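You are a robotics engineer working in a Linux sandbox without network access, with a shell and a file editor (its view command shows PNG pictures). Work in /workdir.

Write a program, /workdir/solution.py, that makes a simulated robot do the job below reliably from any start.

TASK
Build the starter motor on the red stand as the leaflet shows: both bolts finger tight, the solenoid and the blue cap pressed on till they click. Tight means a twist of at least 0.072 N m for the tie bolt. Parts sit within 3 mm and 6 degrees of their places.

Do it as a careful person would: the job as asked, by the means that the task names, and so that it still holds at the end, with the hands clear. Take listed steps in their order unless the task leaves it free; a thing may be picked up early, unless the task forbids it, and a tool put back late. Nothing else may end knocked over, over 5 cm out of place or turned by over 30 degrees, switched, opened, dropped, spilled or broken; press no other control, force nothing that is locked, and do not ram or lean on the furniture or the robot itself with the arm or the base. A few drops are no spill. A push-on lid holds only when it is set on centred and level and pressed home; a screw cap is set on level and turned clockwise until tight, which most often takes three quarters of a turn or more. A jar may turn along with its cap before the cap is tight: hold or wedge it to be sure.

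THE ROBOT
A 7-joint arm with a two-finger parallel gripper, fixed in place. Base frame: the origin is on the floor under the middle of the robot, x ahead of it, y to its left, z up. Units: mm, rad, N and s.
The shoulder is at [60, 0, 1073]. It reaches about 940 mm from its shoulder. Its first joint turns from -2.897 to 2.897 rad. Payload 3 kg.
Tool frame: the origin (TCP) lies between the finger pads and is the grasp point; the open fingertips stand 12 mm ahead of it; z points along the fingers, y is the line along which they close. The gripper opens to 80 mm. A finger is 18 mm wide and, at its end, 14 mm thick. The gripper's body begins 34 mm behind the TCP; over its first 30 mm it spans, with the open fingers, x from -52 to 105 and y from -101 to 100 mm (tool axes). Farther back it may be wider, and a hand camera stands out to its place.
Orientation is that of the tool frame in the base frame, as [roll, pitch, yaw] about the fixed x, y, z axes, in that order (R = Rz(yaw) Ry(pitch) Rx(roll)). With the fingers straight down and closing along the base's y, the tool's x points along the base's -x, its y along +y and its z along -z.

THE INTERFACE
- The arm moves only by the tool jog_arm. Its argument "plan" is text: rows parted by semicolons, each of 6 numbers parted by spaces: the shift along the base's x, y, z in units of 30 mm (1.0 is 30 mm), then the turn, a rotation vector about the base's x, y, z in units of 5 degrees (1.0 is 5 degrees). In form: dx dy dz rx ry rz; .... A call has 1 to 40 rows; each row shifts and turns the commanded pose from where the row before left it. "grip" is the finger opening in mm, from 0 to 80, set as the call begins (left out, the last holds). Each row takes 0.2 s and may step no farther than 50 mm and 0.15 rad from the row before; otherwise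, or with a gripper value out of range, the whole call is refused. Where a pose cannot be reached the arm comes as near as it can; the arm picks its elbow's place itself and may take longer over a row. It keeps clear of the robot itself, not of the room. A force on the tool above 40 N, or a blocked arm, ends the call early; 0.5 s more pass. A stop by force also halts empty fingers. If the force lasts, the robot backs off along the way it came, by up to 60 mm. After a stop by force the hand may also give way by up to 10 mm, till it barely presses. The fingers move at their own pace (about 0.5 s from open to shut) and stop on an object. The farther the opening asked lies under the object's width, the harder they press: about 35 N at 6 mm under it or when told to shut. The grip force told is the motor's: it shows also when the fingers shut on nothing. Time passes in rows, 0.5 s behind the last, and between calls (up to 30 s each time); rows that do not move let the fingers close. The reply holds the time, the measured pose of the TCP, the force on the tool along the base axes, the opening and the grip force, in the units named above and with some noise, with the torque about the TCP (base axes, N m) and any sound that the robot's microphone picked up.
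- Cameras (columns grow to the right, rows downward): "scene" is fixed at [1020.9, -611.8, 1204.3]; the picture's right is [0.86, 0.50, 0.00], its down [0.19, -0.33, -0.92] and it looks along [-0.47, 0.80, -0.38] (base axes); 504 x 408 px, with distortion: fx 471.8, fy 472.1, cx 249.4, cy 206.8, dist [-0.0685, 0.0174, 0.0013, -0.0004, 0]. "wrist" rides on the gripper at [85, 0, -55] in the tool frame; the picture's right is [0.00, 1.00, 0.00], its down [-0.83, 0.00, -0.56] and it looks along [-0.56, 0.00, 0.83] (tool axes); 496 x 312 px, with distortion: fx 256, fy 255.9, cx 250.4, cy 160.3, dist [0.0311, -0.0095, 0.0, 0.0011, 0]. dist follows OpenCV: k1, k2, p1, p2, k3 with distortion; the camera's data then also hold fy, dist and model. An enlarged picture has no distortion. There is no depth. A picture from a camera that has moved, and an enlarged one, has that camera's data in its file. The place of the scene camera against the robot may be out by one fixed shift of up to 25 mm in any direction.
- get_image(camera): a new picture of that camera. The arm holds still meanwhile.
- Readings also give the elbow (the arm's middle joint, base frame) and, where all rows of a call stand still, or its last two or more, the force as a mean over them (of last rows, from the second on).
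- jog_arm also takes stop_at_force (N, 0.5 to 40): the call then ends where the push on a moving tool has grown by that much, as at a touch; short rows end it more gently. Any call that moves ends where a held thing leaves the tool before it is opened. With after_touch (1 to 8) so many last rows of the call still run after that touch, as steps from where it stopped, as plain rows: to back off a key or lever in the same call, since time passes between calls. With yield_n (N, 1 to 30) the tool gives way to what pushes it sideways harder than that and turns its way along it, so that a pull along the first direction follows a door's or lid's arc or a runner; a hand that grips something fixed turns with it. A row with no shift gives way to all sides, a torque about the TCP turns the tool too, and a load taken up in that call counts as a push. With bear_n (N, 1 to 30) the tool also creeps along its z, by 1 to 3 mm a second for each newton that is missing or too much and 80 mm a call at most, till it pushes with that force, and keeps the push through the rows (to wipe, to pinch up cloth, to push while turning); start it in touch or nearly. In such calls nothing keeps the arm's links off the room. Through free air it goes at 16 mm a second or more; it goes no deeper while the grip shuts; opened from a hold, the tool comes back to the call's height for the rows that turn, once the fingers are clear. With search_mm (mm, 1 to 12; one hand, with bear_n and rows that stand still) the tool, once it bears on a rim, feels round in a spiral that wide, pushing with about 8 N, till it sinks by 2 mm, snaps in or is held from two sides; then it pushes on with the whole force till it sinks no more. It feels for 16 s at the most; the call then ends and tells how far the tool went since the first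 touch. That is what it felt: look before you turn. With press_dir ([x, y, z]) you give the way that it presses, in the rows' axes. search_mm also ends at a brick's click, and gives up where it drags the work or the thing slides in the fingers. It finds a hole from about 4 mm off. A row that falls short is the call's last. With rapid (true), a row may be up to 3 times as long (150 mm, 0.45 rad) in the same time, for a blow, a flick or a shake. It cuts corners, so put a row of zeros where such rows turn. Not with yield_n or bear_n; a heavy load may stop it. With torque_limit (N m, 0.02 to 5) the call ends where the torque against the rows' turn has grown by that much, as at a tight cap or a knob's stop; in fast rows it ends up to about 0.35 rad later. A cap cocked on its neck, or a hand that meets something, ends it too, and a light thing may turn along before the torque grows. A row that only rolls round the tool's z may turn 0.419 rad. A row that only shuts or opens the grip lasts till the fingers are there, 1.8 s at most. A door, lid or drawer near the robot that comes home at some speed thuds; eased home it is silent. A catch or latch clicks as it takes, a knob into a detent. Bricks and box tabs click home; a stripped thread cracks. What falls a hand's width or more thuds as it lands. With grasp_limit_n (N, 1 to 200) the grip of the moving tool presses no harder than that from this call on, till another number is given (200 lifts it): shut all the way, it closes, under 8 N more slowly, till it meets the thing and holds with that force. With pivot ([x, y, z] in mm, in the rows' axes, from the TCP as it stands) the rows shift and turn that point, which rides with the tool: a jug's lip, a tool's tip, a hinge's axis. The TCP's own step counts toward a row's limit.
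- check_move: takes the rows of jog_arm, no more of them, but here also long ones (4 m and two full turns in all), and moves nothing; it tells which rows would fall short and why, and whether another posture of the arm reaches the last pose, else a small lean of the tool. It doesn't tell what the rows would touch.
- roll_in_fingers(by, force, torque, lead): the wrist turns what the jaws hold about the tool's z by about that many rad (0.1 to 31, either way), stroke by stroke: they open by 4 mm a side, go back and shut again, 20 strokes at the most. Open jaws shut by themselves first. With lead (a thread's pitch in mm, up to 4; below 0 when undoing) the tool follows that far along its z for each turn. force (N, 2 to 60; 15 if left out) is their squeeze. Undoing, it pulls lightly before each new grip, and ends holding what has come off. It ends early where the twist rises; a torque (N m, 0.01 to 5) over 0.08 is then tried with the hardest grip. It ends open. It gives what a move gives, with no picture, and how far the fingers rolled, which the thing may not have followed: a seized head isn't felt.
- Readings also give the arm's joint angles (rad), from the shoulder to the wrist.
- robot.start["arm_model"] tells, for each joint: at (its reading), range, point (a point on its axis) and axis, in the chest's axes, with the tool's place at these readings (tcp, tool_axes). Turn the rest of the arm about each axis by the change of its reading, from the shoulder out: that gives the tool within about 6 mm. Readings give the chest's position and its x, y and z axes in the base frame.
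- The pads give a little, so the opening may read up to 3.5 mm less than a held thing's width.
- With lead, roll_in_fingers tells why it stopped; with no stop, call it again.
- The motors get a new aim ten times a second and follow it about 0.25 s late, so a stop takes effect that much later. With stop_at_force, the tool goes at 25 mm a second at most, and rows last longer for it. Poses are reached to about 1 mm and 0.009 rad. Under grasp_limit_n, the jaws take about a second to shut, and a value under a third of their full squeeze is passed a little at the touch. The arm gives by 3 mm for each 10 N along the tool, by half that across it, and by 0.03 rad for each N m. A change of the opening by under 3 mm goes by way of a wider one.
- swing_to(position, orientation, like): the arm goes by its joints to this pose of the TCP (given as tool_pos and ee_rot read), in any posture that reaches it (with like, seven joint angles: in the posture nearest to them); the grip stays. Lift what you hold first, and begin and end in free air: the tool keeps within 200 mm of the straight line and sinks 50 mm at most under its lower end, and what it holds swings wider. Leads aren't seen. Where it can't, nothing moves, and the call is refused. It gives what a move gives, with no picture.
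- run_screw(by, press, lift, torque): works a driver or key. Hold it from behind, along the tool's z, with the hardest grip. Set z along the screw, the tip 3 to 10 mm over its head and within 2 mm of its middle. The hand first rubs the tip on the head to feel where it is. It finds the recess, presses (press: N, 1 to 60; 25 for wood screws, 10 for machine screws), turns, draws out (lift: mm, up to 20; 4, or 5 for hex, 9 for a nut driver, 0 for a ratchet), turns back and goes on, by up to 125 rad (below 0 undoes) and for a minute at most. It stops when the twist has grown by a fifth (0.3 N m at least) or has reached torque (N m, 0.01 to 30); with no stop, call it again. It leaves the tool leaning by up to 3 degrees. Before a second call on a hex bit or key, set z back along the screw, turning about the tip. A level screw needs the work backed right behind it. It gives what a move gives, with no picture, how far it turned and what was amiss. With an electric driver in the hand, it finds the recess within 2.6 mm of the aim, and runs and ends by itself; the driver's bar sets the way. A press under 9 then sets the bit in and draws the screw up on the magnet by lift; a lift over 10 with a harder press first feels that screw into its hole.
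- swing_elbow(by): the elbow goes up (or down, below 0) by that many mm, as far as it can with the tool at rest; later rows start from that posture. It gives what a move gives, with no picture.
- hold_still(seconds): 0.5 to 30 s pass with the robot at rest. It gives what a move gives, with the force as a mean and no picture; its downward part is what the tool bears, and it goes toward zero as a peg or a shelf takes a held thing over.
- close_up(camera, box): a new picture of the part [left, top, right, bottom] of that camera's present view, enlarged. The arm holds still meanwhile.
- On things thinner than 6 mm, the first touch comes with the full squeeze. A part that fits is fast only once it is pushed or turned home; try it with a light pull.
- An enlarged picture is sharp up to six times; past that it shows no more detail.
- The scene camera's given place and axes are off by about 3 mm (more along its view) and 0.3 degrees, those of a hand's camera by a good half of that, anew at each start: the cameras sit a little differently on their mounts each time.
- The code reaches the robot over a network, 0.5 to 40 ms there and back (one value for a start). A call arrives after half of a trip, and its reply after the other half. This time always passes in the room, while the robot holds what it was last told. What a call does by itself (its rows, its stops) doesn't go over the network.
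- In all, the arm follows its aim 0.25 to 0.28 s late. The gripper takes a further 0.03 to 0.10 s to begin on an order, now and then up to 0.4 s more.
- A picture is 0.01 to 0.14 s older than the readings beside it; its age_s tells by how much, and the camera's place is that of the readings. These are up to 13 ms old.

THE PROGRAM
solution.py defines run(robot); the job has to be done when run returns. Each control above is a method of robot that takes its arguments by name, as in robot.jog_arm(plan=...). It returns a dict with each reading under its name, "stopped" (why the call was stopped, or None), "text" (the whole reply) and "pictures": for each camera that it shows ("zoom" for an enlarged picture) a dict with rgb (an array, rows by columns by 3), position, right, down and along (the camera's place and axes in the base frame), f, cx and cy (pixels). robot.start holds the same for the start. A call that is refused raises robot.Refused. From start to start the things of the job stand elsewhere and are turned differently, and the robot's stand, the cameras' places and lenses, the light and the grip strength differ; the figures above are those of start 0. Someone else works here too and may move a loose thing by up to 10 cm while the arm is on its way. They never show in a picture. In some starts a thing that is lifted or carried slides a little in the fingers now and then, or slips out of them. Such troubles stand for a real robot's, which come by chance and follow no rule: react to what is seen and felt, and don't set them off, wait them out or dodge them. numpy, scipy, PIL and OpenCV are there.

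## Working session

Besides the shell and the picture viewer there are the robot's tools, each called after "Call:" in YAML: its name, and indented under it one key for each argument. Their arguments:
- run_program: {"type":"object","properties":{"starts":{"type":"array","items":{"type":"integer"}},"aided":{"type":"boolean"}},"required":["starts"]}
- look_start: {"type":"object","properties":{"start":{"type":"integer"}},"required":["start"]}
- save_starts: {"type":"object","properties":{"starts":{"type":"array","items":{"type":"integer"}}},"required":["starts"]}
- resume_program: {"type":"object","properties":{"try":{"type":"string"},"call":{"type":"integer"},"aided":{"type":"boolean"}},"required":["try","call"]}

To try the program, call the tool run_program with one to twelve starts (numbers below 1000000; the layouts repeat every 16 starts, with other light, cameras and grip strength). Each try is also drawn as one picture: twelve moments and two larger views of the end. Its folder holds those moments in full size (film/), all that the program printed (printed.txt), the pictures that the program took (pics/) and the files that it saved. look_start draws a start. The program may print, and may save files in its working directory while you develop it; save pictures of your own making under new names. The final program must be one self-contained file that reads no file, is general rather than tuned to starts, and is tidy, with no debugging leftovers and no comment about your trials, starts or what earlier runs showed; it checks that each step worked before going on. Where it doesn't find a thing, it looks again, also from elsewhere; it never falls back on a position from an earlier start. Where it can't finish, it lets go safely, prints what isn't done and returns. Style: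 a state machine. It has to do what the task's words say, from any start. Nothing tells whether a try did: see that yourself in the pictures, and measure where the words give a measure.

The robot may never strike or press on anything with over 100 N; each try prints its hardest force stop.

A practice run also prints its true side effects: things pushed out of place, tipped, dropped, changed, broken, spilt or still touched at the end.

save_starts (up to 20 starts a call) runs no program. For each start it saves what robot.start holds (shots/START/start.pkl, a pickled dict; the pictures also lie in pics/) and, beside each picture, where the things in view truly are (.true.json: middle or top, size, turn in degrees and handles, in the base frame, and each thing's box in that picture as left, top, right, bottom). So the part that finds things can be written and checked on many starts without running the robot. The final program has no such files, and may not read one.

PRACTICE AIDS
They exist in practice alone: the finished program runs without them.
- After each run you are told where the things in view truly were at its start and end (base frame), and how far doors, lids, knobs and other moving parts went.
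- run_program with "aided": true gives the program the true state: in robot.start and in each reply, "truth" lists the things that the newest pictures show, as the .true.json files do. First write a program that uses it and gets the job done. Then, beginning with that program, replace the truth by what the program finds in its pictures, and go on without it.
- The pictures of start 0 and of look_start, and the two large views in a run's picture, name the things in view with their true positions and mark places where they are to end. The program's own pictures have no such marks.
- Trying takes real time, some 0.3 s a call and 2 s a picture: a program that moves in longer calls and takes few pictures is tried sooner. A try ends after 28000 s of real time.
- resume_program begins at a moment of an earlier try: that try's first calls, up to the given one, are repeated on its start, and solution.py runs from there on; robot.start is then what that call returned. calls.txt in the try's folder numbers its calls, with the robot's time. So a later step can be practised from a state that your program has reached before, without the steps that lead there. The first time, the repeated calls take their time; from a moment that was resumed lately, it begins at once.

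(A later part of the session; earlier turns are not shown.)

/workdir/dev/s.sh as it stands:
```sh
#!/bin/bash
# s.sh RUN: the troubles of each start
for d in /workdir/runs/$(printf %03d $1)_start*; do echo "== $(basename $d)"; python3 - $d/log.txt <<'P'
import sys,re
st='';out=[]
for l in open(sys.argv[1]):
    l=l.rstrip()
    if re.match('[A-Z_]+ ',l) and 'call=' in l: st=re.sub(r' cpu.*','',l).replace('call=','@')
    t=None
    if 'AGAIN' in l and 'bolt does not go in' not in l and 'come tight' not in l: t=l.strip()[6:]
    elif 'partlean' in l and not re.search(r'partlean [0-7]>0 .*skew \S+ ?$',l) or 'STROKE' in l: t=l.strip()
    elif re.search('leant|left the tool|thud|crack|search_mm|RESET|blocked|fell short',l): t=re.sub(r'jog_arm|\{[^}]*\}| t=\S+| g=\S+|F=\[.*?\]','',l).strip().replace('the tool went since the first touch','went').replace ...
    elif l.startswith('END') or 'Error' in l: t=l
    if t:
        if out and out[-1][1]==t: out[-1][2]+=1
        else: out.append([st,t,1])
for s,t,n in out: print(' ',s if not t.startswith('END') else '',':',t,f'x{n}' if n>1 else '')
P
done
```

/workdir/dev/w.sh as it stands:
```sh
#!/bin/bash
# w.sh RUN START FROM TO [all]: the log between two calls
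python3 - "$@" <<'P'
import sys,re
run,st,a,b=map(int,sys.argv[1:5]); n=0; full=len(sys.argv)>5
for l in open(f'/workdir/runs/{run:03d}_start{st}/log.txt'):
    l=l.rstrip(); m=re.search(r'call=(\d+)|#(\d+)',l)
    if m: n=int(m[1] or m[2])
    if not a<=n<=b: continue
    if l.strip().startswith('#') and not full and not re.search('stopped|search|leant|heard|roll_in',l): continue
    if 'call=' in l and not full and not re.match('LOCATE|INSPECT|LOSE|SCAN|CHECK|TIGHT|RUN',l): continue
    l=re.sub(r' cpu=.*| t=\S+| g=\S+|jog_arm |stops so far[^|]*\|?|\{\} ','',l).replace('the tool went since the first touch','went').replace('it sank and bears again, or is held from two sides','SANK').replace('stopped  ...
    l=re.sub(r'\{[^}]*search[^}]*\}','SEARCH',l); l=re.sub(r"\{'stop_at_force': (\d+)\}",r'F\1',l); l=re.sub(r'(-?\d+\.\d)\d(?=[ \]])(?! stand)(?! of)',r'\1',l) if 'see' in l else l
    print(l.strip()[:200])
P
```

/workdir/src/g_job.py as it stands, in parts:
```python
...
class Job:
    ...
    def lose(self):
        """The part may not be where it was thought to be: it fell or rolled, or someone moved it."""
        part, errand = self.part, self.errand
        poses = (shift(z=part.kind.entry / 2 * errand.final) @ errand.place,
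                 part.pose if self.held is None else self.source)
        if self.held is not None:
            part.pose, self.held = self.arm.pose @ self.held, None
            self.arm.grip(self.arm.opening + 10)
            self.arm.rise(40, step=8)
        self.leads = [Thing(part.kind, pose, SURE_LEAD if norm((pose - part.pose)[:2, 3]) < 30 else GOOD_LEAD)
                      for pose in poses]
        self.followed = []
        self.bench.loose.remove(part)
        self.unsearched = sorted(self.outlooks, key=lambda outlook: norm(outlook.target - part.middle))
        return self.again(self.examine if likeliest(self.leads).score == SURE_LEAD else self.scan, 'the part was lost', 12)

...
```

Call:
run_program:
  starts: [96,97,98,99,100,102,103,104,107,109]

```text
start 96: the program ran to its end; ended at 1750 s after 792 calls; force stops 0; side effects: none; picture: runs/033_start96/film.png
truly, at the start (base frame, mm): planet carrier middle [702.0, 354.0, 772.0], turned 89.0 degrees; planet gear middle [311.0, 397.0, 746.0], turned -3.0 degrees; planet gear middle [369.0, 411.0, 746.0], turned -31.0 degrees; planet gear middle [597.0, 437.0, 746.0], turned 140.0 degrees; ring gear middle [549.0, 135.0, 762.0], turned -98.0 degrees; bearing disc middle [843.0, 70.0, 746.0], turned 44.0 degrees; rewound armature middle [441.0, 540.0, 822.0], turned -45.0 degrees; field yoke middle [927.0, -75.0, 774.0], turned -42.0 degrees; brush ring middle [774.0, -116.0, 748.0], turned -85.0 degrees; rear bracket middle [660.0, -25.0, 754.0], turned 113.0 degrees; solenoid core middle [571.0, -1.0, 768.0], turned 48.0 degrees; return spring middle [449.0, 456.0, 802.0], turned -57.0 degrees; tie bolt middle [482.0, 502.0, 818.0], turned -45.0 degrees; tie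 bolt middle [516.0, 468.0, 818.0], turned -45.0 degrees; solenoid can middle [709.0, 171.0, 781.0], turned -82.0 degrees; dust cap middle [887.0, 123.0, 747.0], turned 74.0 degrees
truly, at the end (base frame, mm): ring gear middle [598.0, 293.0, 835.0], turned -68.0 degrees; bearing disc middle [597.0, 292.0, 856.0], turned -96.0 degrees; rewound armature middle [598.0, 292.0, 893.0], turned -103.0 degrees; field yoke middle [598.0, 293.0, 886.0], turned 78.0 degrees; rear bracket middle [660.0, -25.0, 754.0], turned 113.0 degrees; tie bolt middle [482.0, 502.0, 818.0], turned -45.0 degrees; tie bolt middle [516.0, 468.0, 818.0], turned -45.0 degrees; solenoid can middle [637.0, 254.0, 853.0], turned -45.0 degrees; dust cap middle [887.0, 123.0, 747.0], turned 74.0 degrees; leaflet middle [869.0, 400.0, 873.0], turned -44.0 degrees
gave up brush ring parts are missing
The starter motor is built.

start 97: the program ran to its end; ended at 1942 s after 690 calls; force stops 0; side effects: none; picture: runs/033_start97/film.png
truly, at the start (base frame, mm): pinion drive middle [506.0, 253.0, 770.0], turned 87.0 degrees; planet carrier middle [625.0, 257.0, 772.0], turned 17.0 degrees; planet gear middle [590.0, 323.0, 746.0], turned -98.0 degrees; planet gear middle [521.0, 71.0, 746.0], turned 21.0 degrees; planet gear middle [508.0, 187.0, 746.0], turned -126.0 degrees; ring gear middle [815.0, -189.0, 762.0], turned -11.0 degrees; bearing disc middle [777.0, -50.0, 746.0], turned 155.0 degrees; rewound armature middle [744.0, 370.0, 822.0], turned -90.0 degrees; field yoke middle [674.0, -83.0, 774.0], turned -163.0 degrees; brush ring middle [502.0, -115.0, 748.0], turned 74.0 degrees; rear bracket middle [794.0, 160.0, 754.0], turned -131.0 degrees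; solenoid core middle [581.0, -35.0, 768.0], turned -176.0 degrees; return spring middle [679.0, 278.0, 802.0], turned -103.0 degrees; tie bolt middle [746.0, 314.0, 818.0], turned -90.0 degrees; tie bolt middle [746.0, 266.0, 818.0], turned -90.0 degrees; solenoid can middle [543.0, -314.0, 781.0], turned 89.0 degrees
truly, at the end (base frame, mm): ring gear middle [680.0, 85.0, 834.0], turned 33.0 degrees; field yoke middle [680.0, 85.0, 886.0], turned 137.0 degrees; rear bracket middle [680.0, 84.0, 934.0], turned -90.0 degrees; solenoid core middle [680.0, 29.0, 822.0], turned -180.0 degrees; return spring middle [680.0, 29.0, 848.0], turned 87.0 degrees; tie bolt middle [643.0, 85.0, 875.0], turned -100.0 degrees; tie bolt middle [717.0, 85.0, 875.0], turned -125.0 degrees; solenoid can middle [540.0, -382.0, 781.0], turned 90.0 degrees; dust cap middle [621.0, -270.0, 747.0], turned -143.0 degrees
gave up solenoid can the part would not go in
Stopped at the solenoid can: the part would not go in.
Not done: solenoid can, blue cap

start 98: the program ran to its end; ended at 2760 s after 1017 calls; force stops 0; side effects: sm cover on the floor; picture: runs/033_start98/film.png
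truly, at the start (base frame, mm): pinion drive middle [318.0, 823.0, 770.0], turned 123.0 degrees; planet carrier middle [321.0, 536.0, 772.0], turned -86.0 degrees; planet gear middle [183.0, 550.0, 746.0], turned -83.0 degrees; planet gear middle [421.0, 622.0, 746.0], turned 137.0 degrees; ring gear middle [745.0, 205.0, 762.0], turned -45.0 degrees; bearing disc middle [559.0, 244.0, 746.0], turned -137.0 degrees; rewound armature middle [300.0, 752.0, 822.0], turned -45.0 degrees; field yoke middle [501.0, 653.0, 774.0], turned 109.0 degrees; brush ring middle [722.0, 481.0, 748.0], turned -54.0 degrees; rear bracket middle [594.0, 328.0, 754.0], turned -133.0 degrees; solenoid core middle [562.0, 558.0, 768.0], turned -165.0 degrees; return spring middle [339.0, 654.0, 802.0], turned -41.0 degrees; tie bolt middle [340.0, 714.0, 818.0], turned -45.0 degrees; tie bolt middle [374.0, 680.0, 818.0], turned -45.0 degrees; solenoid can middle [686.0, 270.0, 781.0], turned -129.0 degrees; dust cap middle [641.0, 493.0, 747.0], turned 20.0 degrees
truly, at the end (base frame, mm): ring gear middle [456.0, 506.0, 835.0], turned 1.0 degrees; bearing disc middle [266.0, 532.0, 746.0], turned 48.0 degrees; rewound armature middle [407.0, 261.0, 761.0], turned 131.0 degrees; field yoke middle [457.0, 506.0, 886.0], turned -135.0 degrees; brush ring middle [456.0, 506.0, 923.0], turned -135.0 degrees; rear bracket middle [286.0, 82.0, 14.0], turned -104.0 degrees; solenoid core middle [495.0, 466.0, 822.0], turned 132.0 degrees; return spring middle [471.0, 492.0, 928.0], turned 31.0 degrees; tie bolt middle [340.0, 714.0, 818.0], turned -45.0 degrees; tie bolt middle [374.0, 680.0, 818.0], turned -45.0 degrees; solenoid can middle [686.0, 270.0, 781.0], turned -129.0 degrees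; dust cap middle [641.0, 493.0, 747.0], turned 20.0 degrees
gave up rear bracket the hand cannot get at the part
gave up return spring the part was not where it had been seen
Stopped at the return spring: the part was not where it had been seen.
Not done: return spring, solenoid can

start 99: the program ran to its end; ended at 1617 s after 591 calls; force stops 0; side effects: none; picture: runs/033_start99/film.png
truly, at the start (base frame, mm): pinion drive middle [481.0, 631.0, 770.0], turned 116.0 degrees; planet carrier middle [353.0, 402.0, 772.0], turned 96.0 degrees; planet gear middle [288.0, 515.0, 746.0], turned 59.0 degrees; planet gear middle [344.0, 480.0, 746.0], turned -13.0 degrees; planet gear middle [238.0, 531.0, 746.0], turned 47.0 degrees; ring gear middle [459.0, 328.0, 762.0], turned 19.0 degrees; bearing disc middle [787.0, 332.0, 746.0], turned 79.0 degrees; rewound armature middle [335.0, 717.0, 822.0], turned -45.0 degrees; field yoke middle [705.0, 411.0, 774.0], turned 107.0 degrees; brush ring middle [723.0, 36.0, 748.0], turned 132.0 degrees; rear bracket middle [585.0, 573.0, 754.0], turned -86.0 degrees; solenoid core middle [563.0, 309.0, 768.0], turned -146.0 degrees; return spring middle [368.0, 642.0, 802.0], turned -33.0 degrees; tie bolt middle [376.0, 679.0, 818.0], turned -45.0 degrees; tie bolt middle [410.0, 645.0, 818.0], turned -45.0 degrees; solenoid can middle [688.0, 152.0, 781.0], turned 114.0 degrees
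truly, at the end (base frame, mm): ring gear middle [491.0, 470.0, 834.0], turned 7.0 degrees; field yoke middle [491.0, 470.0, 886.0], turned 92.0 degrees; rear bracket middle [491.0, 470.0, 934.0], turned -44.0 degrees; tie bolt middle [465.0, 444.0, 875.0], turned -54.0 degrees; tie bolt middle [518.0, 496.0, 875.0], turned -59.0 degrees; solenoid can middle [531.0, 431.0, 853.0], turned 135.0 degrees; dust cap middle [491.0, 470.0, 946.0], turned 136.0 degrees; leaflet middle [749.0, 684.0, 873.0], turned -41.0 degrees
The starter motor is built.

start 100: the program ran to its end; ended at 2136 s after 770 calls; force stops 0; side effects: none; picture: runs/033_start100/film.png
truly, at the start (base frame, mm): pinion drive middle [279.0, 438.0, 770.0], turned 33.0 degrees; planet carrier middle [109.0, 668.0, 772.0], turned -124.0 degrees; planet gear middle [192.0, 336.0, 746.0], turned 162.0 degrees; planet gear middle [457.0, 586.0, 746.0], turned 75.0 degrees; planet gear middle [242.0, 394.0, 746.0], turned 163.0 degrees; ring gear middle [555.0, 389.0, 762.0], turned 144.0 degrees; bearing disc middle [485.0, 235.0, 746.0], turned 152.0 degrees; rewound armature middle [229.0, 682.0, 822.0], turned -45.0 degrees; field yoke middle [519.0, 477.0, 774.0], turned -45.0 degrees; brush ring middle [626.0, 46.0, 748.0], turned 52.0 degrees; rear bracket middle [320.0, 257.0, 754.0], turned -49.0 degrees; solenoid core middle [522.0, 309.0, 768.0], turned 20.0 degrees; return spring middle [255.0, 595.0, 802.0], turned -68.0 degrees; tie bolt middle [270.0, 643.0, 818.0], turned -45.0 degrees; tie bolt middle [303.0, 610.0, 818.0], turned -45.0 degrees; solenoid can middle [516.0, 112.0, 781.0], turned -178.0 degrees
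truly, at the end (base frame, mm): ring gear middle [385.0, 435.0, 834.0], turned 99.0 degrees; field yoke middle [385.0, 435.0, 886.0], turned -73.0 degrees; rear bracket middle [385.0, 434.0, 934.0], turned -45.0 degrees; tie bolt middle [359.0, 409.0, 875.0], turned -52.0 degrees; tie bolt middle [412.0, 461.0, 875.0], turned -17.0 degrees; solenoid can middle [425.0, 395.0, 853.0], turned 135.0 degrees; dust cap middle [386.0, 434.0, 946.0], turned 19.0 degrees; leaflet middle [652.0, 616.0, 873.0], turned -48.0 degrees
The starter motor is built.

start 102: the program ran to its end; ended at 1468 s after 593 calls; force stops 0; side effects: none; picture: runs/033_start102/film.png
truly, at the start (base frame, mm): pinion drive middle [629.0, 257.0, 770.0], turned 146.0 degrees; planet carrier middle [651.0, -197.0, 772.0], turned -148.0 degrees; planet gear middle [569.0, 251.0, 746.0], turned -93.0 degrees; planet gear middle [553.0, -157.0, 746.0], turned 93.0 degrees; planet gear middle [834.0, -20.0, 746.0], turned -6.0 degrees; ring gear middle [511.0, -397.0, 762.0], turned 23.0 degrees; bearing disc middle [696.0, -530.0, 746.0], turned 164.0 degrees; rewound armature middle [744.0, 220.0, 822.0], turned -90.0 degrees; field yoke middle [767.0, -227.0, 774.0], turned 38.0 degrees; brush ring middle [707.0, -361.0, 748.0], turned -149.0 degrees; rear bracket middle [823.0, -436.0, 754.0], turned 166.0 degrees; solenoid core middle [559.0, -216.0, 768.0], turned 17.0 degrees; return spring middle [705.0, 120.0, 802.0], turned -82.0 degrees; tie bolt middle [746.0, 165.0, 818.0], turned -90.0 degrees; tie bolt middle [746.0, 117.0, 818.0], turned -90.0 degrees; solenoid can middle [610.0, -522.0, 781.0], turned 53.0 degrees
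truly, at the end (base frame, mm): ring gear middle [680.0, -64.0, 835.0], turned 99.0 degrees; bearing disc middle [680.0, -65.0, 856.0], turned -153.0 degrees; rewound armature middle [681.0, -64.0, 893.0], turned -133.0 degrees; field yoke middle [919.0, -203.0, 770.0], turned 130.0 degrees; brush ring middle [707.0, -361.0, 748.0], turned -149.0 degrees; rear bracket middle [823.0, -436.0, 754.0], turned 166.0 degrees; tie bolt middle [746.0, 165.0, 818.0], turned -90.0 degrees; tie bolt middle [746.0, 117.0, 818.0], turned -90.0 degrees; solenoid can middle [680.0, -121.0, 853.0], turned 90.0 degrees; dust cap middle [489.0, -312.0, 747.0], turned -120.0 degrees; leaflet middle [1054.0, -85.0, 873.0], turned -90.0 degrees
gave up field yoke the part could not be gripped
The starter motor is built.

start 103: the program ran to its end; ended at 2019 s after 839 calls; force stops 1, the hardest at 40 N; side effects: none; picture: runs/033_start103/film.png
truly, at the start (base frame, mm): pinion drive middle [182.0, 517.0, 770.0], turned -2.0 degrees; planet carrier middle [413.0, 752.0, 772.0], turned 170.0 degrees; planet gear middle [168.0, 611.0, 746.0], turned 85.0 degrees; planet gear middle [556.0, 629.0, 746.0], turned 163.0 degrees; planet gear middle [337.0, 599.0, 746.0], turned -46.0 degrees; ring gear middle [537.0, 334.0, 762.0], turned 3.0 degrees; bearing disc middle [649.0, 256.0, 746.0], turned -95.0 degrees; rewound armature middle [264.0, 788.0, 822.0], turned -45.0 degrees; field yoke middle [398.0, 409.0, 774.0], turned 38.0 degrees; brush ring middle [288.0, 555.0, 748.0], turned -137.0 degrees; rear bracket middle [604.0, 151.0, 754.0], turned -119.0 degrees; solenoid core middle [793.0, 238.0, 768.0], turned 65.0 degrees; return spring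 middle [293.0, 716.0, 802.0], turned -40.0 degrees; tie bolt middle [305.0, 750.0, 818.0], turned -45.0 degrees; tie bolt middle [339.0, 716.0, 818.0], turned -45.0 degrees; solenoid can middle [677.0, 438.0, 781.0], turned -170.0 degrees
truly, at the end (base frame, mm): ring gear middle [421.0, 541.0, 835.0], turned 27.0 degrees; rewound armature middle [421.0, 541.0, 893.0], turned 18.0 degrees; field yoke middle [421.0, 542.0, 886.0], turned 35.0 degrees; brush ring middle [420.0, 542.0, 923.0], turned -47.0 degrees; rear bracket middle [559.0, 242.0, 770.0], turned 24.0 degrees; solenoid core middle [461.0, 502.0, 822.0], turned -51.0 degrees; return spring middle [447.0, 664.0, 745.0], turned -12.0 degrees; tie bolt middle [305.0, 750.0, 818.0], turned -45.0 degrees; tie bolt middle [339.0, 716.0, 818.0], turned -45.0 degrees; solenoid can middle [677.0, 438.0, 781.0], turned -170.0 degrees; dust cap middle [504.0, 424.0, 747.0], turned -88.0 degrees; leaflet middle [643.0, 742.0, 873.0], turned -45.0 degrees; tool box lid middle [356.0, 1056.0, 907.0], turned to -0.0 degrees (shut 0.0, open 105.0)
truly, parts that move: tool box lid turns from 0 (shut) to 105 (open) degrees: -0 at the start, -0 to -0 on the way, -0 at the end
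gave up rear bracket parts are missing
gave up return spring the hand cannot get at the part
Stopped at the return spring: the hand cannot get at the part.
Not done: return spring, solenoid can

start 104: the program ran to its end; ended at 2600 s after 902 calls; force stops 0; side effects: none; picture: runs/033_start104/film.png
truly, at the start (base frame, mm): pinion drive middle [142.0, 587.0, 770.0], turned -55.0 degrees; planet carrier middle [191.0, 519.0, 772.0], turned -180.0 degrees; planet gear middle [27.0, 607.0, 746.0], turned 88.0 degrees; planet gear middle [80.0, 610.0, 746.0], turned 119.0 degrees; ring gear middle [264.0, 429.0, 762.0], turned -102.0 degrees; bearing disc middle [532.0, 404.0, 746.0], turned 50.0 degrees; rewound armature middle [229.0, 752.0, 822.0], turned -45.0 degrees; field yoke middle [640.0, 422.0, 774.0], turned 35.0 degrees; brush ring middle [612.0, 192.0, 748.0], turned -175.0 degrees; rear bracket middle [480.0, 593.0, 754.0], turned -179.0 degrees; solenoid core middle [534.0, 225.0, 768.0], turned 92.0 degrees; return spring middle [255.0, 681.0, 802.0], turned -53.0 degrees; tie bolt middle [269.0, 714.0, 818.0], turned -45.0 degrees; tie bolt middle [303.0, 680.0, 818.0], turned -45.0 degrees; solenoid can middle [697.0, 319.0, 781.0], turned 108.0 degrees; dust cap middle [578.0, 325.0, 747.0], turned -167.0 degrees
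truly, at the end (base frame, mm): ring gear middle [385.0, 505.0, 834.0], turned -71.0 degrees; field yoke middle [385.0, 505.0, 886.0], turned -55.0 degrees; rear bracket middle [385.0, 505.0, 934.0], turned -45.0 degrees; tie bolt middle [359.0, 479.0, 875.0], turned -87.0 degrees; tie bolt middle [412.0, 532.0, 875.0], turned -46.0 degrees; solenoid can middle [425.0, 466.0, 853.0], turned -47.0 degrees; dust cap middle [385.0, 506.0, 946.0], turned -167.0 degrees; leaflet middle [616.0, 722.0, 873.0], turned -50.0 degrees
The starter motor is built.

start 107: the program ran to its end; ended at 1765 s after 638 calls; force stops 0; side effects: none; picture: runs/033_start107/film.png
truly, at the start (base frame, mm): pinion drive middle [56.0, 635.0, 770.0], turned 44.0 degrees; planet carrier middle [422.0, 609.0, 772.0], turned 130.0 degrees; planet gear middle [396.0, 547.0, 746.0], turned 138.0 degrees; planet gear middle [287.0, 292.0, 746.0], turned -179.0 degrees; ring gear middle [388.0, 176.0, 762.0], turned -83.0 degrees; bearing disc middle [184.0, 415.0, 746.0], turned 96.0 degrees; rewound armature middle [158.0, 752.0, 822.0], turned -45.0 degrees; field yoke middle [249.0, 581.0, 774.0], turned 91.0 degrees; brush ring middle [572.0, 161.0, 748.0], turned 169.0 degrees; rear bracket middle [418.0, 340.0, 754.0], turned -119.0 degrees; solenoid core middle [652.0, 297.0, 768.0], turned -6.0 degrees; return spring middle [188.0, 650.0, 802.0], turned -33.0 degrees; tie bolt middle [199.0, 714.0, 818.0], turned -45.0 degrees; tie bolt middle [233.0, 680.0, 818.0], turned -45.0 degrees; solenoid can middle [475.0, 514.0, 781.0], turned 104.0 degrees; dust cap middle [462.0, 251.0, 747.0], turned -66.0 degrees
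truly, at the end (base frame, mm): ring gear middle [314.0, 505.0, 834.0], turned -83.0 degrees; field yoke middle [314.0, 506.0, 886.0], turned 91.0 degrees; rear bracket middle [314.0, 505.0, 934.0], turned 135.0 degrees; tie bolt middle [288.0, 479.0, 875.0], turned -27.0 degrees; tie bolt middle [341.0, 532.0, 875.0], turned -116.0 degrees; solenoid can middle [354.0, 466.0, 853.0], turned 135.0 degrees; dust cap middle [314.0, 506.0, 946.0], turned -22.0 degrees; leaflet middle [566.0, 684.0, 873.0], turned -47.0 degrees
The starter motor is built.

start 109: the program ran to its end; ended at 2866 s after 955 calls; force stops 0; side effects: none; picture: runs/033_start109/film.png
truly, at the start (base frame, mm): pinion drive middle [541.0, 453.0, 770.0], turned -157.0 degrees; planet carrier middle [488.0, 325.0, 778.0], turned 92.0 degrees; planet gear middle [171.0, 437.0, 746.0], turned -108.0 degrees; planet gear middle [420.0, 245.0, 746.0], turned -174.0 degrees; ring gear middle [239.0, 378.0, 762.0], turned 77.0 degrees; bearing disc middle [542.0, 118.0, 746.0], turned 57.0 degrees; rewound armature middle [264.0, 646.0, 822.0], turned -45.0 degrees; field yoke middle [389.0, 525.0, 774.0], turned -65.0 degrees; brush ring middle [782.0, 135.0, 748.0], turned 149.0 degrees; rear bracket middle [637.0, 233.0, 754.0], turned -116.0 degrees; solenoid core middle [497.0, 231.0, 768.0], turned 156.0 degrees; tie bolt middle [305.0, 608.0, 818.0], turned -45.0 degrees; tie bolt middle [339.0, 574.0, 818.0], turned -45.0 degrees; solenoid can middle [766.0, 254.0, 781.0], turned 64.0 degrees; dust cap middle [668.0, 336.0, 747.0], turned -123.0 degrees
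truly, at the end (base frame, mm): ring gear middle [421.0, 399.0, 834.0], turned 106.0 degrees; field yoke middle [421.0, 400.0, 886.0], turned -21.0 degrees; rear bracket middle [421.0, 400.0, 934.0], turned -46.0 degrees; tie bolt middle [395.0, 373.0, 875.0], turned -28.0 degrees; tie bolt middle [447.0, 426.0, 875.0], turned -45.0 degrees; solenoid can middle [460.0, 360.0, 853.0], turned 135.0 degrees; dust cap middle [421.0, 400.0, 945.0], turned 114.0 degrees; leaflet middle [719.0, 554.0, 873.0], turned -50.0 degrees
truly, parts that move: tool box lid turns from 0 (shut) to 105 (open) degrees: -0 at the start, -0 to -0 on the way, -0 at the end
The starter motor is built.
```

```bash
cd /workdir; dev/s.sh 33 | sed -E 's/ skew 0,0//; s/the part was lost/LOST/; s/ open [0-9.]+//; s/the part //' | grep -v "HARNESS flips\|harness plan" | cut -c1-170 | head -230
```

```text
== 033_start100
  CARRY planet carrier @116 : #117  30  p=[287.2, 472.2, 818.7]  w=0.1 stopped in row 23: the held thing left the tool; RESET 
  LOSE planet carrier @117 : LOST 
  APPROACH planet carrier @139 : planet carrier cost 22.8 tilt 50 lean 21>50 partlean 71>0 w42 z58 
  APPROACH planet gear @164 : was not where it had been seen 
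  LOSE planet gear @169 : LOST 
  CARRY planet gear @228 : #229  18  p=[329.8, 405.3, 873.1]  w=0.0 stopped in row 15: the held thing left the tool; RESET 
  LOSE planet gear @229 : LOST 
  TAKE brush ring @383 : HARNESS drops brush ring at row 39/44 stand [ 31.  56. 220.] 
  TAKE brush ring @383 : #391  2  p=[446.6, 451.8, 982.1]  w=54.8 heard: thud 
  LOSE brush ring @392 : LOST 
  APPROACH brush ring @418 : brush ring cost 54.2 tilt 150 lean 30>30 partlean 179>179 w52 z-1 PARK 
  LOSE brush ring @431 : LOST 
  APPROACH brush ring @442 : brush ring cost 59.3 tilt 150 lean 29>75 partlean 179>75 w51.7 z-7 PARK 
  LOSE brush ring @459 : LOST 
   : END left=0 call=770 cpu=1028 real=3456 
== 033_start102
  TAKE bearing disc @225 : HARNESS drops bearing disc at row 27/36 stand [135. -13. 117.] 
  TAKE bearing disc @225 : #233  2  p=[665.7, -199.2, 883.3]  w=28.3 heard: thud 
  LOSE bearing disc @234 : LOST 
  TAKE field yoke @303 : HARNESS drops field yoke at row 19/25 stand [ 41.  72. 223.] 
  TAKE field yoke @303 : #311  2  p=[751.9, -107.7, 1032.4]  w=67.7 heard: thud 
  LOSE field yoke @312 : LOST 
  APPROACH field yoke @335 : field yoke cost 101.3 tilt 115 lean 32>32 partlean 90>90 w61 z3 PARK 
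  CARRY field yoke @342 : #343  34  p=[895.6, -213.3, 821.9]  w=0.0 stopped in row 5: the held thing left the tool; RESET 
  LOSE field yoke @343 : LOST 
  APPROACH field yoke @356 : field yoke cost 72.6 tilt 125 lean 42>42 partlean 90>90 w60 z-4 PARK 
  BACK_OFF field yoke @363 : could not be gripped 
  APPROACH field yoke @369 : field yoke cost 72.9 tilt 125 lean 42>42 partlean 90>90 w60 z-4 PARK 
  BACK_OFF field yoke @376 : could not be gripped 
  APPROACH field yoke @381 : field yoke cost 92.8 tilt 125 lean 42>42 partlean 90>90 w60 z-4 PARK 
  BACK_OFF field yoke @386 : could not be gripped 
  APPROACH field yoke @392 : field yoke cost 93.0 tilt 125 lean 42>42 partlean 90>90 w60 z-4 PARK 
  BACK_OFF field yoke @399 : could not be gripped 
  APPROACH field yoke @404 : field yoke cost 115.6 tilt 125 lean 42>42 partlean 90>90 w60 z-4 PARK 
  BACK_OFF field yoke @410 : could not be gripped 
  APPROACH field yoke @417 : field yoke cost 112.8 tilt 125 lean 42>42 partlean 90>90 w60 z-4 PARK 
  BACK_OFF field yoke @424 : could not be gripped 
  LET_GO field yoke @426 : GAVE UP could not be gripped 
  TAKE solenoid core @432 : HARNESS drops solenoid core at row 9/20 stand [169.   0.  10.] 
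  LOSE solenoid core @439 : LOST 
  TAKE return spring @487 : HARNESS drops return spring at row 10/34 stand [-158.   52.  157.] 
  TAKE return spring @487 : #493  2  p=[736.5, 91.6, 919.9]  w=18.5 heard: thud 
  LOSE return spring @494 : LOST 
  APPROACH return spring @517 : return spring cost 51.7 tilt 90 lean 10>10 partlean 89>90 w12 z11 PARK 
  LOSE return spring @537 : LOST 
  APPROACH return spring @547 : return spring cost 28.6 tilt 75 lean 15>75 partlean 90>0 w12 z21 
   : END left=0 call=593 cpu=320 real=1872 
== 033_start103
  INSERT planet carrier @114 : #122  4  p=[416.8, 542.8, 867.0]  w=41.2 went: [-3.7, 2.3, -14.1] | stopped in row 4: SANK; RESET 
  INSERT planet carrier @114 : would not go in 
  INSERT planet carrier @124 : #130  4  p=[420.2, 542.5, 835.8]  w=41.2 went: [-1.7, 0.7, -45.1] | stopped in row 4: SANK; RESET 
  TAKE ring gear @224 : HARNESS drops ring gear at row 17/24 stand [ 99.  20. 125.] 
  LOSE ring gear @232 : LOST 
  APPROACH ring gear @255 : ring gear cost 38.7 tilt 150 lean 30>60 partlean 180>90 w60 z7 PARK 
  LOSE ring gear @271 : LOST 
  APPROACH ring gear @281 : ring gear cost 22.6 tilt 80 lean 10>80 partlean 90>0 w60 z33 
  INSERT brush ring @381 : #387  4  p=[419.5, 542.9, 937.6]  w=46.6 went: [-0.5, 1.5, -0.3] 
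  APPROACH rear bracket @395 : rear bracket cost 26.6 tilt 60 lean 60>46 partlean 0>105 w22 z33 PARK 
  TAKE rear bracket @397 : #402  2  p=[602.1, 155.1, 772.5]  w=21.2 stops so far: 1, the hardest at 40 N | stopped in row 1: the force on the tool passed its limit at 40 
  LOSE rear bracket @410 : LOST 
  CHOOSE rear bracket @552 : parts are missing x4
  LET_GO rear bracket @721 : GAVE UP parts are missing 
  TAKE solenoid core @728 : HARNESS drops solenoid core at row 8/28 stand [349.  74.   9.] 
  LOSE solenoid core @736 : LOST 
  APPROACH solenoid core @767 : solenoid core cost 15.2 tilt 60 lean 29>60 partlean 89>0 w22 z40 
  INSERT solenoid core @777 : #785  4  p=[464.5, 501.6, 835.0]  w=21.0 went: [-0.1, 1.3, 0.2] | stops so far: 1, the hardest at 40 N | stopped in row 4: SANK; RESET 
  TAKE return spring @795 : HARNESS drops return spring at row 22/50 stand [-104.  179.  132.] 
  TAKE return spring @795 : #800  2  p=[473.2, 743.9, 895.3]  w=18.3 heard: thud | stops so far: 1, the hardest at 40 N 
  LOSE return spring @801 : LOST 
  RAKE return spring @822 : STROKE return spring cost 45.6 drags True lean 18 by [ 10. -17.] 
  LOSE return spring @827 : LOST 
  LET_GO return spring @837 : GAVE UP the hand cannot get at 
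   : END left=2 call=839 cpu=444 real=2504 
== 033_start104
  CARRY pinion drive @89 : #90  20  p=[237.0, 554.0, 817.1]  w=0.2 stopped in row 9: the held thing left the tool; RESET 
  LOSE pinion drive @90 : LOST 
  TAKE bearing disc @246 : HARNESS drops bearing disc at row 13/21 stand [ 83.  15. 133.] 
  LOSE bearing disc @253 : LOST 
  APPROACH bearing disc @277 : bearing disc cost 51.0 tilt 177 lean 15>15 partlean 162>162 w46 z-7 PARK 
  LOSE bearing disc @290 : LOST 
  APPROACH bearing disc @300 : bearing disc cost 60.1 tilt 150 lean 28>75 partlean 178>75 w46.6 z-8 PARK 
  LOSE bearing disc @319 : LOST 
  TAKE field yoke @374 : HARNESS drops field yoke at row 21/29 stand [121. -21. 222.] 
  TAKE field yoke @374 : #379  2  p=[454.7, 405.7, 1034.3]  w=67.1 heard: thud 
  LOSE field yoke @380 : LOST 
  APPROACH field yoke @427 : field yoke cost 64.1 tilt 88 lean 30>30 partlean 90>90 w69 z34 PARK 
  LOSE field yoke @441 : LOST 
  APPROACH field yoke @451 : field yoke cost 17.6 tilt 70 lean 20>70 partlean 90>0 w60 z67 
  CARRY field yoke @457 : #458  40  p=[356.2, 457.0, 1023.7]  w=0.1 heard: thud | stopped in row 39: the held thing left the tool; RESET 
  LOSE field yoke @458 : LOST 
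  TAKE rear bracket @526 : HARNESS drops rear bracket at row 32/39 stand [ 14.  26. 224.] 
  TAKE rear bracket @526 : #534  2  p=[413.1, 511.7, 998.3]  w=29.3 heard: thud 
  LOSE rear bracket @535 : LOST 
  APPROACH rear bracket @560 : rear bracket cost 45.8 tilt 150 lean 30>75 partlean 180>75 w60 z1 PARK 
  LOSE rear bracket @575 : LOST 
  TAKE tie bolt @659 : #663  12  p=[271.0, 714.0, 933.5]  w=0.0 stopped in row 9: the held thing left the tool; RESET 
  LOSE tie bolt @663 : LOST x2
  APPROACH solenoid can @856 : solenoid can cost 16.6 tilt 75 lean 14>75 partlean 89>0 w44 z49 
   : END left=0 call=902 cpu=517 real=2970 
== 033_start107
  APPROACH pinion drive @83 : was not where it had been seen 
  LOSE pinion drive @88 : LOST 
  APPROACH bearing disc @231 : bearing disc cost 35.3 tilt 30 lean 30>75 partlean 0>105 w22 z23 PARK 
  LOSE bearing disc @249 : LOST 
  APPROACH bearing disc @259 : bearing disc cost 47.3 tilt 150 lean 29>75 partlean 179>75 w46.6 z-8 PARK 
  LOSE bearing disc @273 : LOST 
   : END left=0 call=638 cpu=838 real=3272 
== 033_start109
  LOSE ring gear @212 : LOST 
  TAKE ring gear @241 : HARNESS drops ring gear at row 12/19 stand [ 14. -98. 126.] 
  TAKE ring gear @241 : #246  2  p=[359.9, 319.1, 901.7]  w=67.4 heard: thud 
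  LOSE ring gear @247 : LOST 
  CARRY ring gear @273 : #274  17  p=[350.0, 315.4, 878.4]  w=0.1 stopped in row 9: the held thing left the tool; RESET 
  LOSE ring gear @274 : LOST 
  APPROACH rear bracket @398 : rear bracket cost 33.4 tilt 30 lean 30>75 partlean 0>105 w22 z34 PARK 
  LOSE rear bracket @414 : LOST 
  APPROACH rear bracket @424 : rear bracket cost 74.1 tilt 35 lean 35>76 partlean 0>105 w22 z34 skew 6,0 PARK 
  LOSE rear bracket @441 : LOST x2
  APPROACH solenoid core @650 : solenoid core cost 34.7 tilt 120 lean 31>30 partlean 89>90 w22 z6 PARK 
  LOSE solenoid core @665 : LOST 
  APPROACH solenoid core @676 : solenoid core cost 48.9 tilt 120 lean 31>30 partlean 89>90 w22 z6 PARK 
  LOSE solenoid core @691 : LOST 
  APPROACH solenoid core @701 : solenoid core cost 39.1 tilt 75 lean 17>75 partlean 89>0 w22 z38 
  TAKE blue cap @776 : HARNESS drops blue cap at row 32/40 stand [ 38. -96. 196.] 
  TAKE blue cap @776 : #784  2  p=[378.3, 305.8, 953.1]  w=33.9 heard: thud 
  LOSE blue cap @785 : LOST 
  APPROACH blue cap @806 : blue cap cost 65.5 tilt 155 lean 25>80 partlean 180>75 w27 z-2 PARK 
  LOSE blue cap @822 : LOST 
  APPROACH blue cap @832 : blue cap cost 82.6 tilt 155 lean 25>80 partlean 180>75 w27 z-2 PARK 
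  LOSE blue cap @850 : LOST 
  APPROACH blue cap @860 : blue cap cost 81.9 tilt 130 lean 50>55 partlean 180>75 w27 z-2 PARK 
  LOSE blue cap @876 : LOST 
  APPROACH blue cap @901 : blue cap cost 101.8 tilt 120 lean 60>30 partlean 179>90 w27 z-8 PARK 
  LOSE blue cap @918 : LOST 
  APPROACH blue cap @928 : blue cap cost 27.5 tilt 75 lean 15>75 partlean 90>0 w27 z17 
   : END left=0 call=955 cpu=743 real=3445 
== 033_start96
  APPROACH planet carrier @100 : was not where it had been seen 
  LOSE planet carrier @105 : LOST 
  APPROACH planet carrier @133 : planet carrier cost 14.1 tilt 45 lean 27>45 partlean 72>0 w42 z58 
  APPROACH bearing disc @257 : bearing disc cost 64.5 tilt 30 lean 30>75 partlean 0>105 w22 z23 PARK 
  LOSE bearing disc @275 : LOST 
  APPROACH bearing disc @286 : bearing disc cost 53.0 tilt 150 lean 28>75 partlean 178>75 w46.6 z-8 PARK 
  LOSE bearing disc @303 : LOST 
  TAKE brush ring @384 : HARNESS drops brush ring at row 34/38 stand [  2. -43. 219.] 
  TAKE brush ring @384 : #389  2  p=[568.0, 261.3, 980.6]  w=54.7 heard: thud, thud 
  TAKE brush ring @384 : #390  2  p=[568.0, 261.2, 980.7]  w=0.4 heard: thud 
  LOSE brush ring @390 : LOST 
  CHOOSE brush ring @492 : parts are missing x4
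  LET_GO brush ring @644 : GAVE UP parts are missing 
  TAKE solenoid core @650 : HARNESS drops solenoid core at row 14/19 stand [ 88. -53.  90.] 
  TAKE solenoid core @650 : #655  14  p=[590.1, 72.8, 790.9]  w=0.0 stopped in row 8: the held thing left the tool; RESET 
  LOSE solenoid core @655 : LOST 
  TAKE return spring @708 : HARNESS drops return spring at row 16/62 stand [-168. -147.   12.] 
  LOSE return spring @717 : LOST 
   : END left=0 call=792 cpu=382 real=2450 
== 033_start97
  APPROACH bearing disc @222 : bearing disc cost 77.3 tilt 30 lean 30>75 partlean 0>105 w22 z23 skew 12,0 PARK 
  LOSE bearing disc @241 : LOST 
  APPROACH bearing disc @251 : bearing disc cost 52.0 tilt 150 lean 31>75 partlean 179>75 w46.6 z-8 PARK 
  LOSE bearing disc @267 : LOST 
  TAKE brush ring @344 : HARNESS drops brush ring at row 24/33 stand [ -65. -104.  190.] 
  TAKE brush ring @344 : #352  2  p=[576.3, 149.4, 951.3]  w=54.9 heard: thud 
  LOSE brush ring @353 : LOST 
  INSERT solenoid can @632 : #638  4  p=[681.5, 25.1, 874.2]  w=6.1 went: [0.6, -2.4, 0.1] 
  INSERT solenoid can @632 : would not go in 
  INSERT solenoid can @640 : #648  4  p=[682.7, 27.2, 874.1]  w=6.1 went: [2.4, 0.0, 0.1] 
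  INSERT solenoid can @640 : would not go in 
  INSERT solenoid can @650 : #658  4  p=[680.8, 28.6, 874.1]  w=6.1 went: [1.8, 1.3, 0.1] 
  INSERT solenoid can @650 : would not go in 
  INSERT solenoid can @660 : #668  4  p=[680.1, 28.6, 874.0]  w=6.1 went: [-1.1, -0.1, -0.1] 
  INSERT solenoid can @660 : would not go in 
  INSERT solenoid can @670 : #676  4  p=[680.1, 26.3, 874.1]  w=6.1 went: [0.3, -1.8, 0.1] 
  INSERT solenoid can @670 : would not go in 
  LET_GO solenoid can @688 : GAVE UP would not go in 
   : END left=2 call=690 cpu=329 real=2461 
== 033_start98
  CARRY planet gear @157 : #158  36  p=[360.3, 550.7, 833.4]  w=0.0 stopped in row 23: the held thing left the tool; RESET 
  LOSE planet gear @158 : LOST 
  APPROACH ring gear @235 : was not where it had been seen 
  LOSE ring gear @240 : LOST 
  TAKE bearing disc @296 : HARNESS drops bearing disc at row 25/30 stand [-14. -60. 133.] 
  LOSE bearing disc @302 : LOST 
  APPROACH bearing disc @326 : bearing disc cost 43.8 tilt 150 lean 29>75 partlean 179>75 w46.6 z-8 PARK 
  LOSE bearing disc @345 : LOST 
  TAKE field yoke @406 : HARNESS drops field yoke at row 19/23 stand [  3.  36. 223.] 
  LOSE field yoke @413 : LOST 
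  APPROACH field yoke @436 : field yoke cost 53.1 tilt 60 lean 32>60 partlean 90>0 w60 z73 
  TAKE rear bracket @485 : HARNESS drops rear bracket at row 26/31 stand [ 30. -56. 223.] 
  TAKE rear bracket @485 : #491  2  p=[437.5, 445.1, 994.4]  w=27.8 heard: thud 
  TAKE rear bracket @485 : #492  2  p=[437.6, 445.0, 994.5]  w=0.0 heard: thud, thud 
  LOSE rear bracket @492 : LOST 
  CHOOSE rear bracket @652 : parts are missing x2
  LET_GO rear bracket @765 : GAVE UP the hand cannot get at 
  LOSE solenoid core @769 : LOST 
  APPROACH solenoid core @779 : solenoid core cost 68.0 tilt 90 lean 15>15 partlean 91>91 w45 z22 PARK 
  LOSE solenoid core @797 : LOST 
  APPROACH solenoid core @808 : solenoid core cost 30.5 tilt 70 lean 21>70 partlean 91>0 w22 z45 
  TAKE solenoid core @810 : HARNESS drops solenoid core at row 6/25 stand [177.   2.  27.] 
  LOSE solenoid core @817 : LOST 
  APPROACH solenoid core @843 : solenoid core cost 49.3 tilt 120 lean 31>30 partlean 89>90 w22 z6 PARK 
  LOSE solenoid core @858 : LOST 
  APPROACH solenoid core @868 : solenoid core cost 33.5 tilt 75 lean 17>75 partlean 89>0 w22 z38 
  TAKE return spring @891 : HARNESS drops return spring at row 26/30 stand [ 29.   2. 223.] 
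  LOSE return spring @898 : LOST 
  APPROACH return spring @929 : return spring cost 12.2 tilt 30 lean 8>30 partlean 22>0 w12 z24 
  APPROACH return spring @929 : was not where it had been seen 
  LOSE return spring @935 : LOST 
  APPROACH return spring @945 : return spring cost 11.8 tilt 30 lean 9>30 partlean 21>0 w12 z24 
  APPROACH return spring @945 : was not where it had been seen 
  APPROACH return spring @950 : return spring cost 12.2 tilt 30 lean 9>30 partlean 21>0 w12 z24 
  APPROACH return spring @950 : was not where it had been seen 
  LOSE return spring @956 : LOST x5
  APPROACH return spring @1008 : return spring cost 13.3 tilt 40 lean 18>40 partlean 22>0 w12 z24 
  APPROACH return spring @1008 : was not where it had been seen 
  APPROACH return spring @1013 : return spring cost 13.4 tilt 40 lean 19>40 partlean 21>0 w12 z24 
  APPROACH return spring @1013 : was not where it had been seen 
  LET_GO return spring @1015 : GAVE UP was not where it had been seen 
   : END left=2 call=1017 cpu=727 real=3133 
== 033_start99
  INSERT planet gear @157 : #165  4  p=[477.5, 475.7, 852.6]  w=16.5 went: [-0.5, 0.2, -10.1] | stopped in row 4: SANK; RESET 
  LOSE planet gear @199 : LOST 
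  APPROACH ring gear @212 : was not where it had been seen 
  LOSE ring gear @217 : LOST 
   : END left=0 call=591 cpu=626 real=2762 
```

```bash
cd /workdir/dev; ./w.sh 33 97 618 642 a | cut -c1-190; ./w.sh 33 103 395 470 | cut -c1-200 | head -40
```

```text
#618 9 t=1694.8 p=[678.7, 27.6, 960.6] F=[0.4, -0.1, 0.5] w=17.6
#619 21 {'grip': 80.0} p=[706.5, 2.6, 914.6] F=[0.4, 0.5, -0.3] w=79.6
see [116, 117] 0.62 stand[56.7 0.0 98.3 -0.1 0.0 158.2]
TICK_OFF return spring call=620
CHOOSE solenoid can call=620
LOCATE solenoid can call=620
#621 30 {'grip': 80.0} p=[540.7, -309.7, 909.5] F=[-0.9, -0.7, 0.1] w=79.6
see [118] 0.76 stand[399.7 -136.9 0.0 0.0 0.0 -0.4]
APPROACH solenoid can call=622
solenoid can cost 11.9 tilt 40 lean 40>40 partlean 0>0 w44 z52 open 58.0 skew 0,0
#623 14 {'grip': 58.0} p=[541.6, -314.8, 852.4] F=[0.5, -0.3, -0.3] w=57.4
see [119] 0.46 stand[399.6 -136.9 -0.1 0.0 0.0 -0.7]
TAKE solenoid can call=624
#625 4 t=1714.9 p=[541.1, -314.8, 841.7] F=[0.5, 0.1, 0.1] w=57.4
#626 4 t=1716.2 p=[542.0, -315.8, 841.7] F=[-0.5, 0.2, 0.0] w=57.4
#627 20 F5 p=[541.9, -315.5, 790.5] F=[-0.2, 0.3, -0.6] w=57.4
#628 2 {'grip': 0.0} p=[542.0, -315.7, 790.7] F=[0.5, -0.3, -0.2] w=44.0
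CARRY solenoid can call=628
#629 26 t=1729.1 p=[679.5, 28.3, 920.7] F=[-0.2, -0.2, -4.0] w=6.1
#630 swing_elbow 1 {'by': 200} p=[679.0, 28.6, 920.9] F=[0.2, -0.8, -5.6] w=6.1 out of reach, approached as far as the arm can: row 1
#631 4 t=1731.5 p=[680.0, 27.8, 918.5] F=[-0.9, 0.1, -4.3] w=6.1
CHECK_GRIP solenoid can call=631
see [120] 0.07 stand[55.9 -1.0 121.2 -0.1 0.1 -0.1] grip[3.6 1.4 4.0 -0.0 -0.3 0.0]
see [120] 0.12 stand[81.5 0.2 122.7 -0.1 -22.9 -0.1] grip[8.6 0.0 2.2 -0.0 22.7 0.0]
see [120] 0.11 stand[79.9 0.3 123.9 -0.0 -21.1 -0.1] grip[7.4 -0.0 0.8 -0.0 20.9 0.0]
see [120] 0.11 stand[78.3 0.3 125.2 -0.1 -19.1 -0.1] grip[6.2 -0.0 -0.5 -0.0 19.0 0.0]
see [120] 0.15 stand[76.6 0.4 126.5 -0.0 -17.2 -0.1] grip[5.2 -0.0 -1.9 -0.0 17.0 -0.0]
INSERT solenoid can call=632
#633 4 t=1735.6 p=[681.0, 27.2, 920.8] F=[-0.3, -0.8, -3.6] w=6.1
#634 4 t=1736.9 p=[681.1, 27.5, 922.0] F=[-0.1, 0.6, -4.2] w=6.1
#635 25 F8 p=[680.2, 28.1, 874.1] F=[-1.4, -0.3, -1.8] w=6.1 row 25: TOUCH
#636 6 t=1744.4 p=[681.1, 27.9, 874.0] F=[-2.0, 1.5, 7.0] w=6.1
#637 5 t=1746.0 p=[680.9, 27.5, 874.1] F=[-0.8, 1.6, 0.4] w=6.1
#638 4 SEARCH p=[681.5, 25.1, 874.2] F=[0.3, 0.5, 3.8] w=6.1 went: [0.6, -2.4, 0.1]
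#639 14 t=1766.0 p=[681.4, 24.4, 922.5] F=[0.4, -0.6, -4.1] w=6.1
AGAIN the part would not go in
CHECK_GRIP solenoid can call=639
see [121] 0.11 stand[59.5 0.9 125.7 0.0 -0.0 0.1] grip[3.2 1.0 3.6 -0.0 -0.3 0.0]
see [121] 0.17 stand[71.4 0.2 122.6 -0.0 -17.5 0.1] grip[3.4 1.6 9.8 -0.1 17.1 0.0]
see [121] 0.18 stand[69.7 0.4 122.8 0.1 -15.6 0.1] grip[2.9 1.6 9.4 -0.0 15.2 -0.0]
see [121] 0.12 stand[76.8 0.2 122.7 -0.0 -23.1 0.1] grip[4.8 1.5 10.6 -0.1 22.7 0.0]
see [121] 0.16 stand[74.4 0.0 122.6 -0.2 -20.7 0.1] grip[4.1 1.7 10.3 -0.1 20.3 0.1]
INSERT solenoid can call=640
#641 4 t=1770.3 p=[681.0, 25.8, 918.3] F=[0.7, -0.2, -3.7] w=6.1
#642 4 t=1771.6 p=[681.1, 27.4, 918.4] F=[0.1, 0.4, -3.8] w=6.1
rear bracket cost 26.6 tilt 60 lean 60>46 partlean 0>105 w22 z33 open 36.0 skew 0,0 PARK
see [72] 0.83 stand[405.1 -146.3 0.0 0.0 -0.0 105.6]
#402 2 {'grip': 0.0} p=[602.1, 155.1, 772.5] F=[-0.3, -1.1, 0.3] w=21.2  row 1: the force on the tool passed its limit at 40 N (the readings are from after the stop); RESET
CHECK_GRIP rear bracket call=405
see [73] 0.71 stand[311.3 -87.9 79.1 114.2 -49.9 52.8] grip[2.1 -0.5 2.1 -0.5 -0.2 -0.3]
LOSE rear bracket call=410
best 73 99.00 stand[311.00 -88.00 47.48 113.80 -50.10 52.93] lean 105 of 99.00/105
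AGAIN the part was lost
best 73 99.00 stand[311.00 -88.00 47.48 113.80 -50.10 52.93] lean 105 of 99.00/105
best 75 0.13 stand[297.77 -107.31 24.56 -53.63 21.27 -104.79] lean 56 of 0.11/95 0.11/53 0.02/110 0.00/0
SCAN rear bracket call=414
leads [(99.0, [324, -92, 44], 105), (99.0, [324, -92, 44], 105), (5.61, [305, -105, 5], 0), (0.67, [265, -165, 45], 0), (0.52, [325, -35, 5], 0)]
best 75 5.61 stand[305.00 -105.00 -9.50 -0.00 -0.00 45.04] lean 0 of
best 77 0.15 stand[299.94 -108.13 25.93 52.96 -11.76 65.10] lean 54 of 0.15/133 0.15/134 0.07/127 0.00/0
SCAN rear bracket call=429
leads [(99.0, [324, -92, 44], 105), (99.0, [324, -92, 44], 105), (5.89, [310, -130, 25], 0), (5.61, [305, -105, 5], 0), (2.26, [330, -60, 5], 0)]
best 77 5.89 stand[310.00 -130.00 10.50 -0.00 -0.00 45.04] lean 0 of 2.26/0
best 79 0.17 stand[297.95 -107.04 25.80 47.17 -35.98 85.03] lean 57 of 0.13/113 0.13/112 0.12/137 0.00/0
best 79 2.26 stand[330.00 -60.00 -9.50 -0.00 -0.00 45.04] lean 0 of
best 81 0.10 stand[299.25 -109.17 25.89 53.27 -9.71 75.40] lean 54 of 0.09/88 0.07/112 0.06/93 0.00/0
SCAN rear bracket call=448
leads [(99.0, [324, -92, 44], 105), (99.0, [324, -92, 44], 105), (5.89, [310, -130, 25], 0), (5.61, [305, -105, 5], 0), (2.26, [330, -60, 5], 0)]
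SCAN rear bracket call=458
leads [(99.0, [324, -92, 44], 105), (99.0, [324, -92, 44], 105), (5.89, [310, -130, 25], 0), (5.61, [305, -105, 5], 0), (2.26, [330, -60, 5], 0)]
SCAN rear bracket call=468
leads [(99.0, [324, -92, 44], 105), (99.0, [324, -92, 44], 105), (5.89, [310, -130, 25], 0), (5.61, [305, -105, 5], 0), (2.26, [330, -60, 5], 0)]
```

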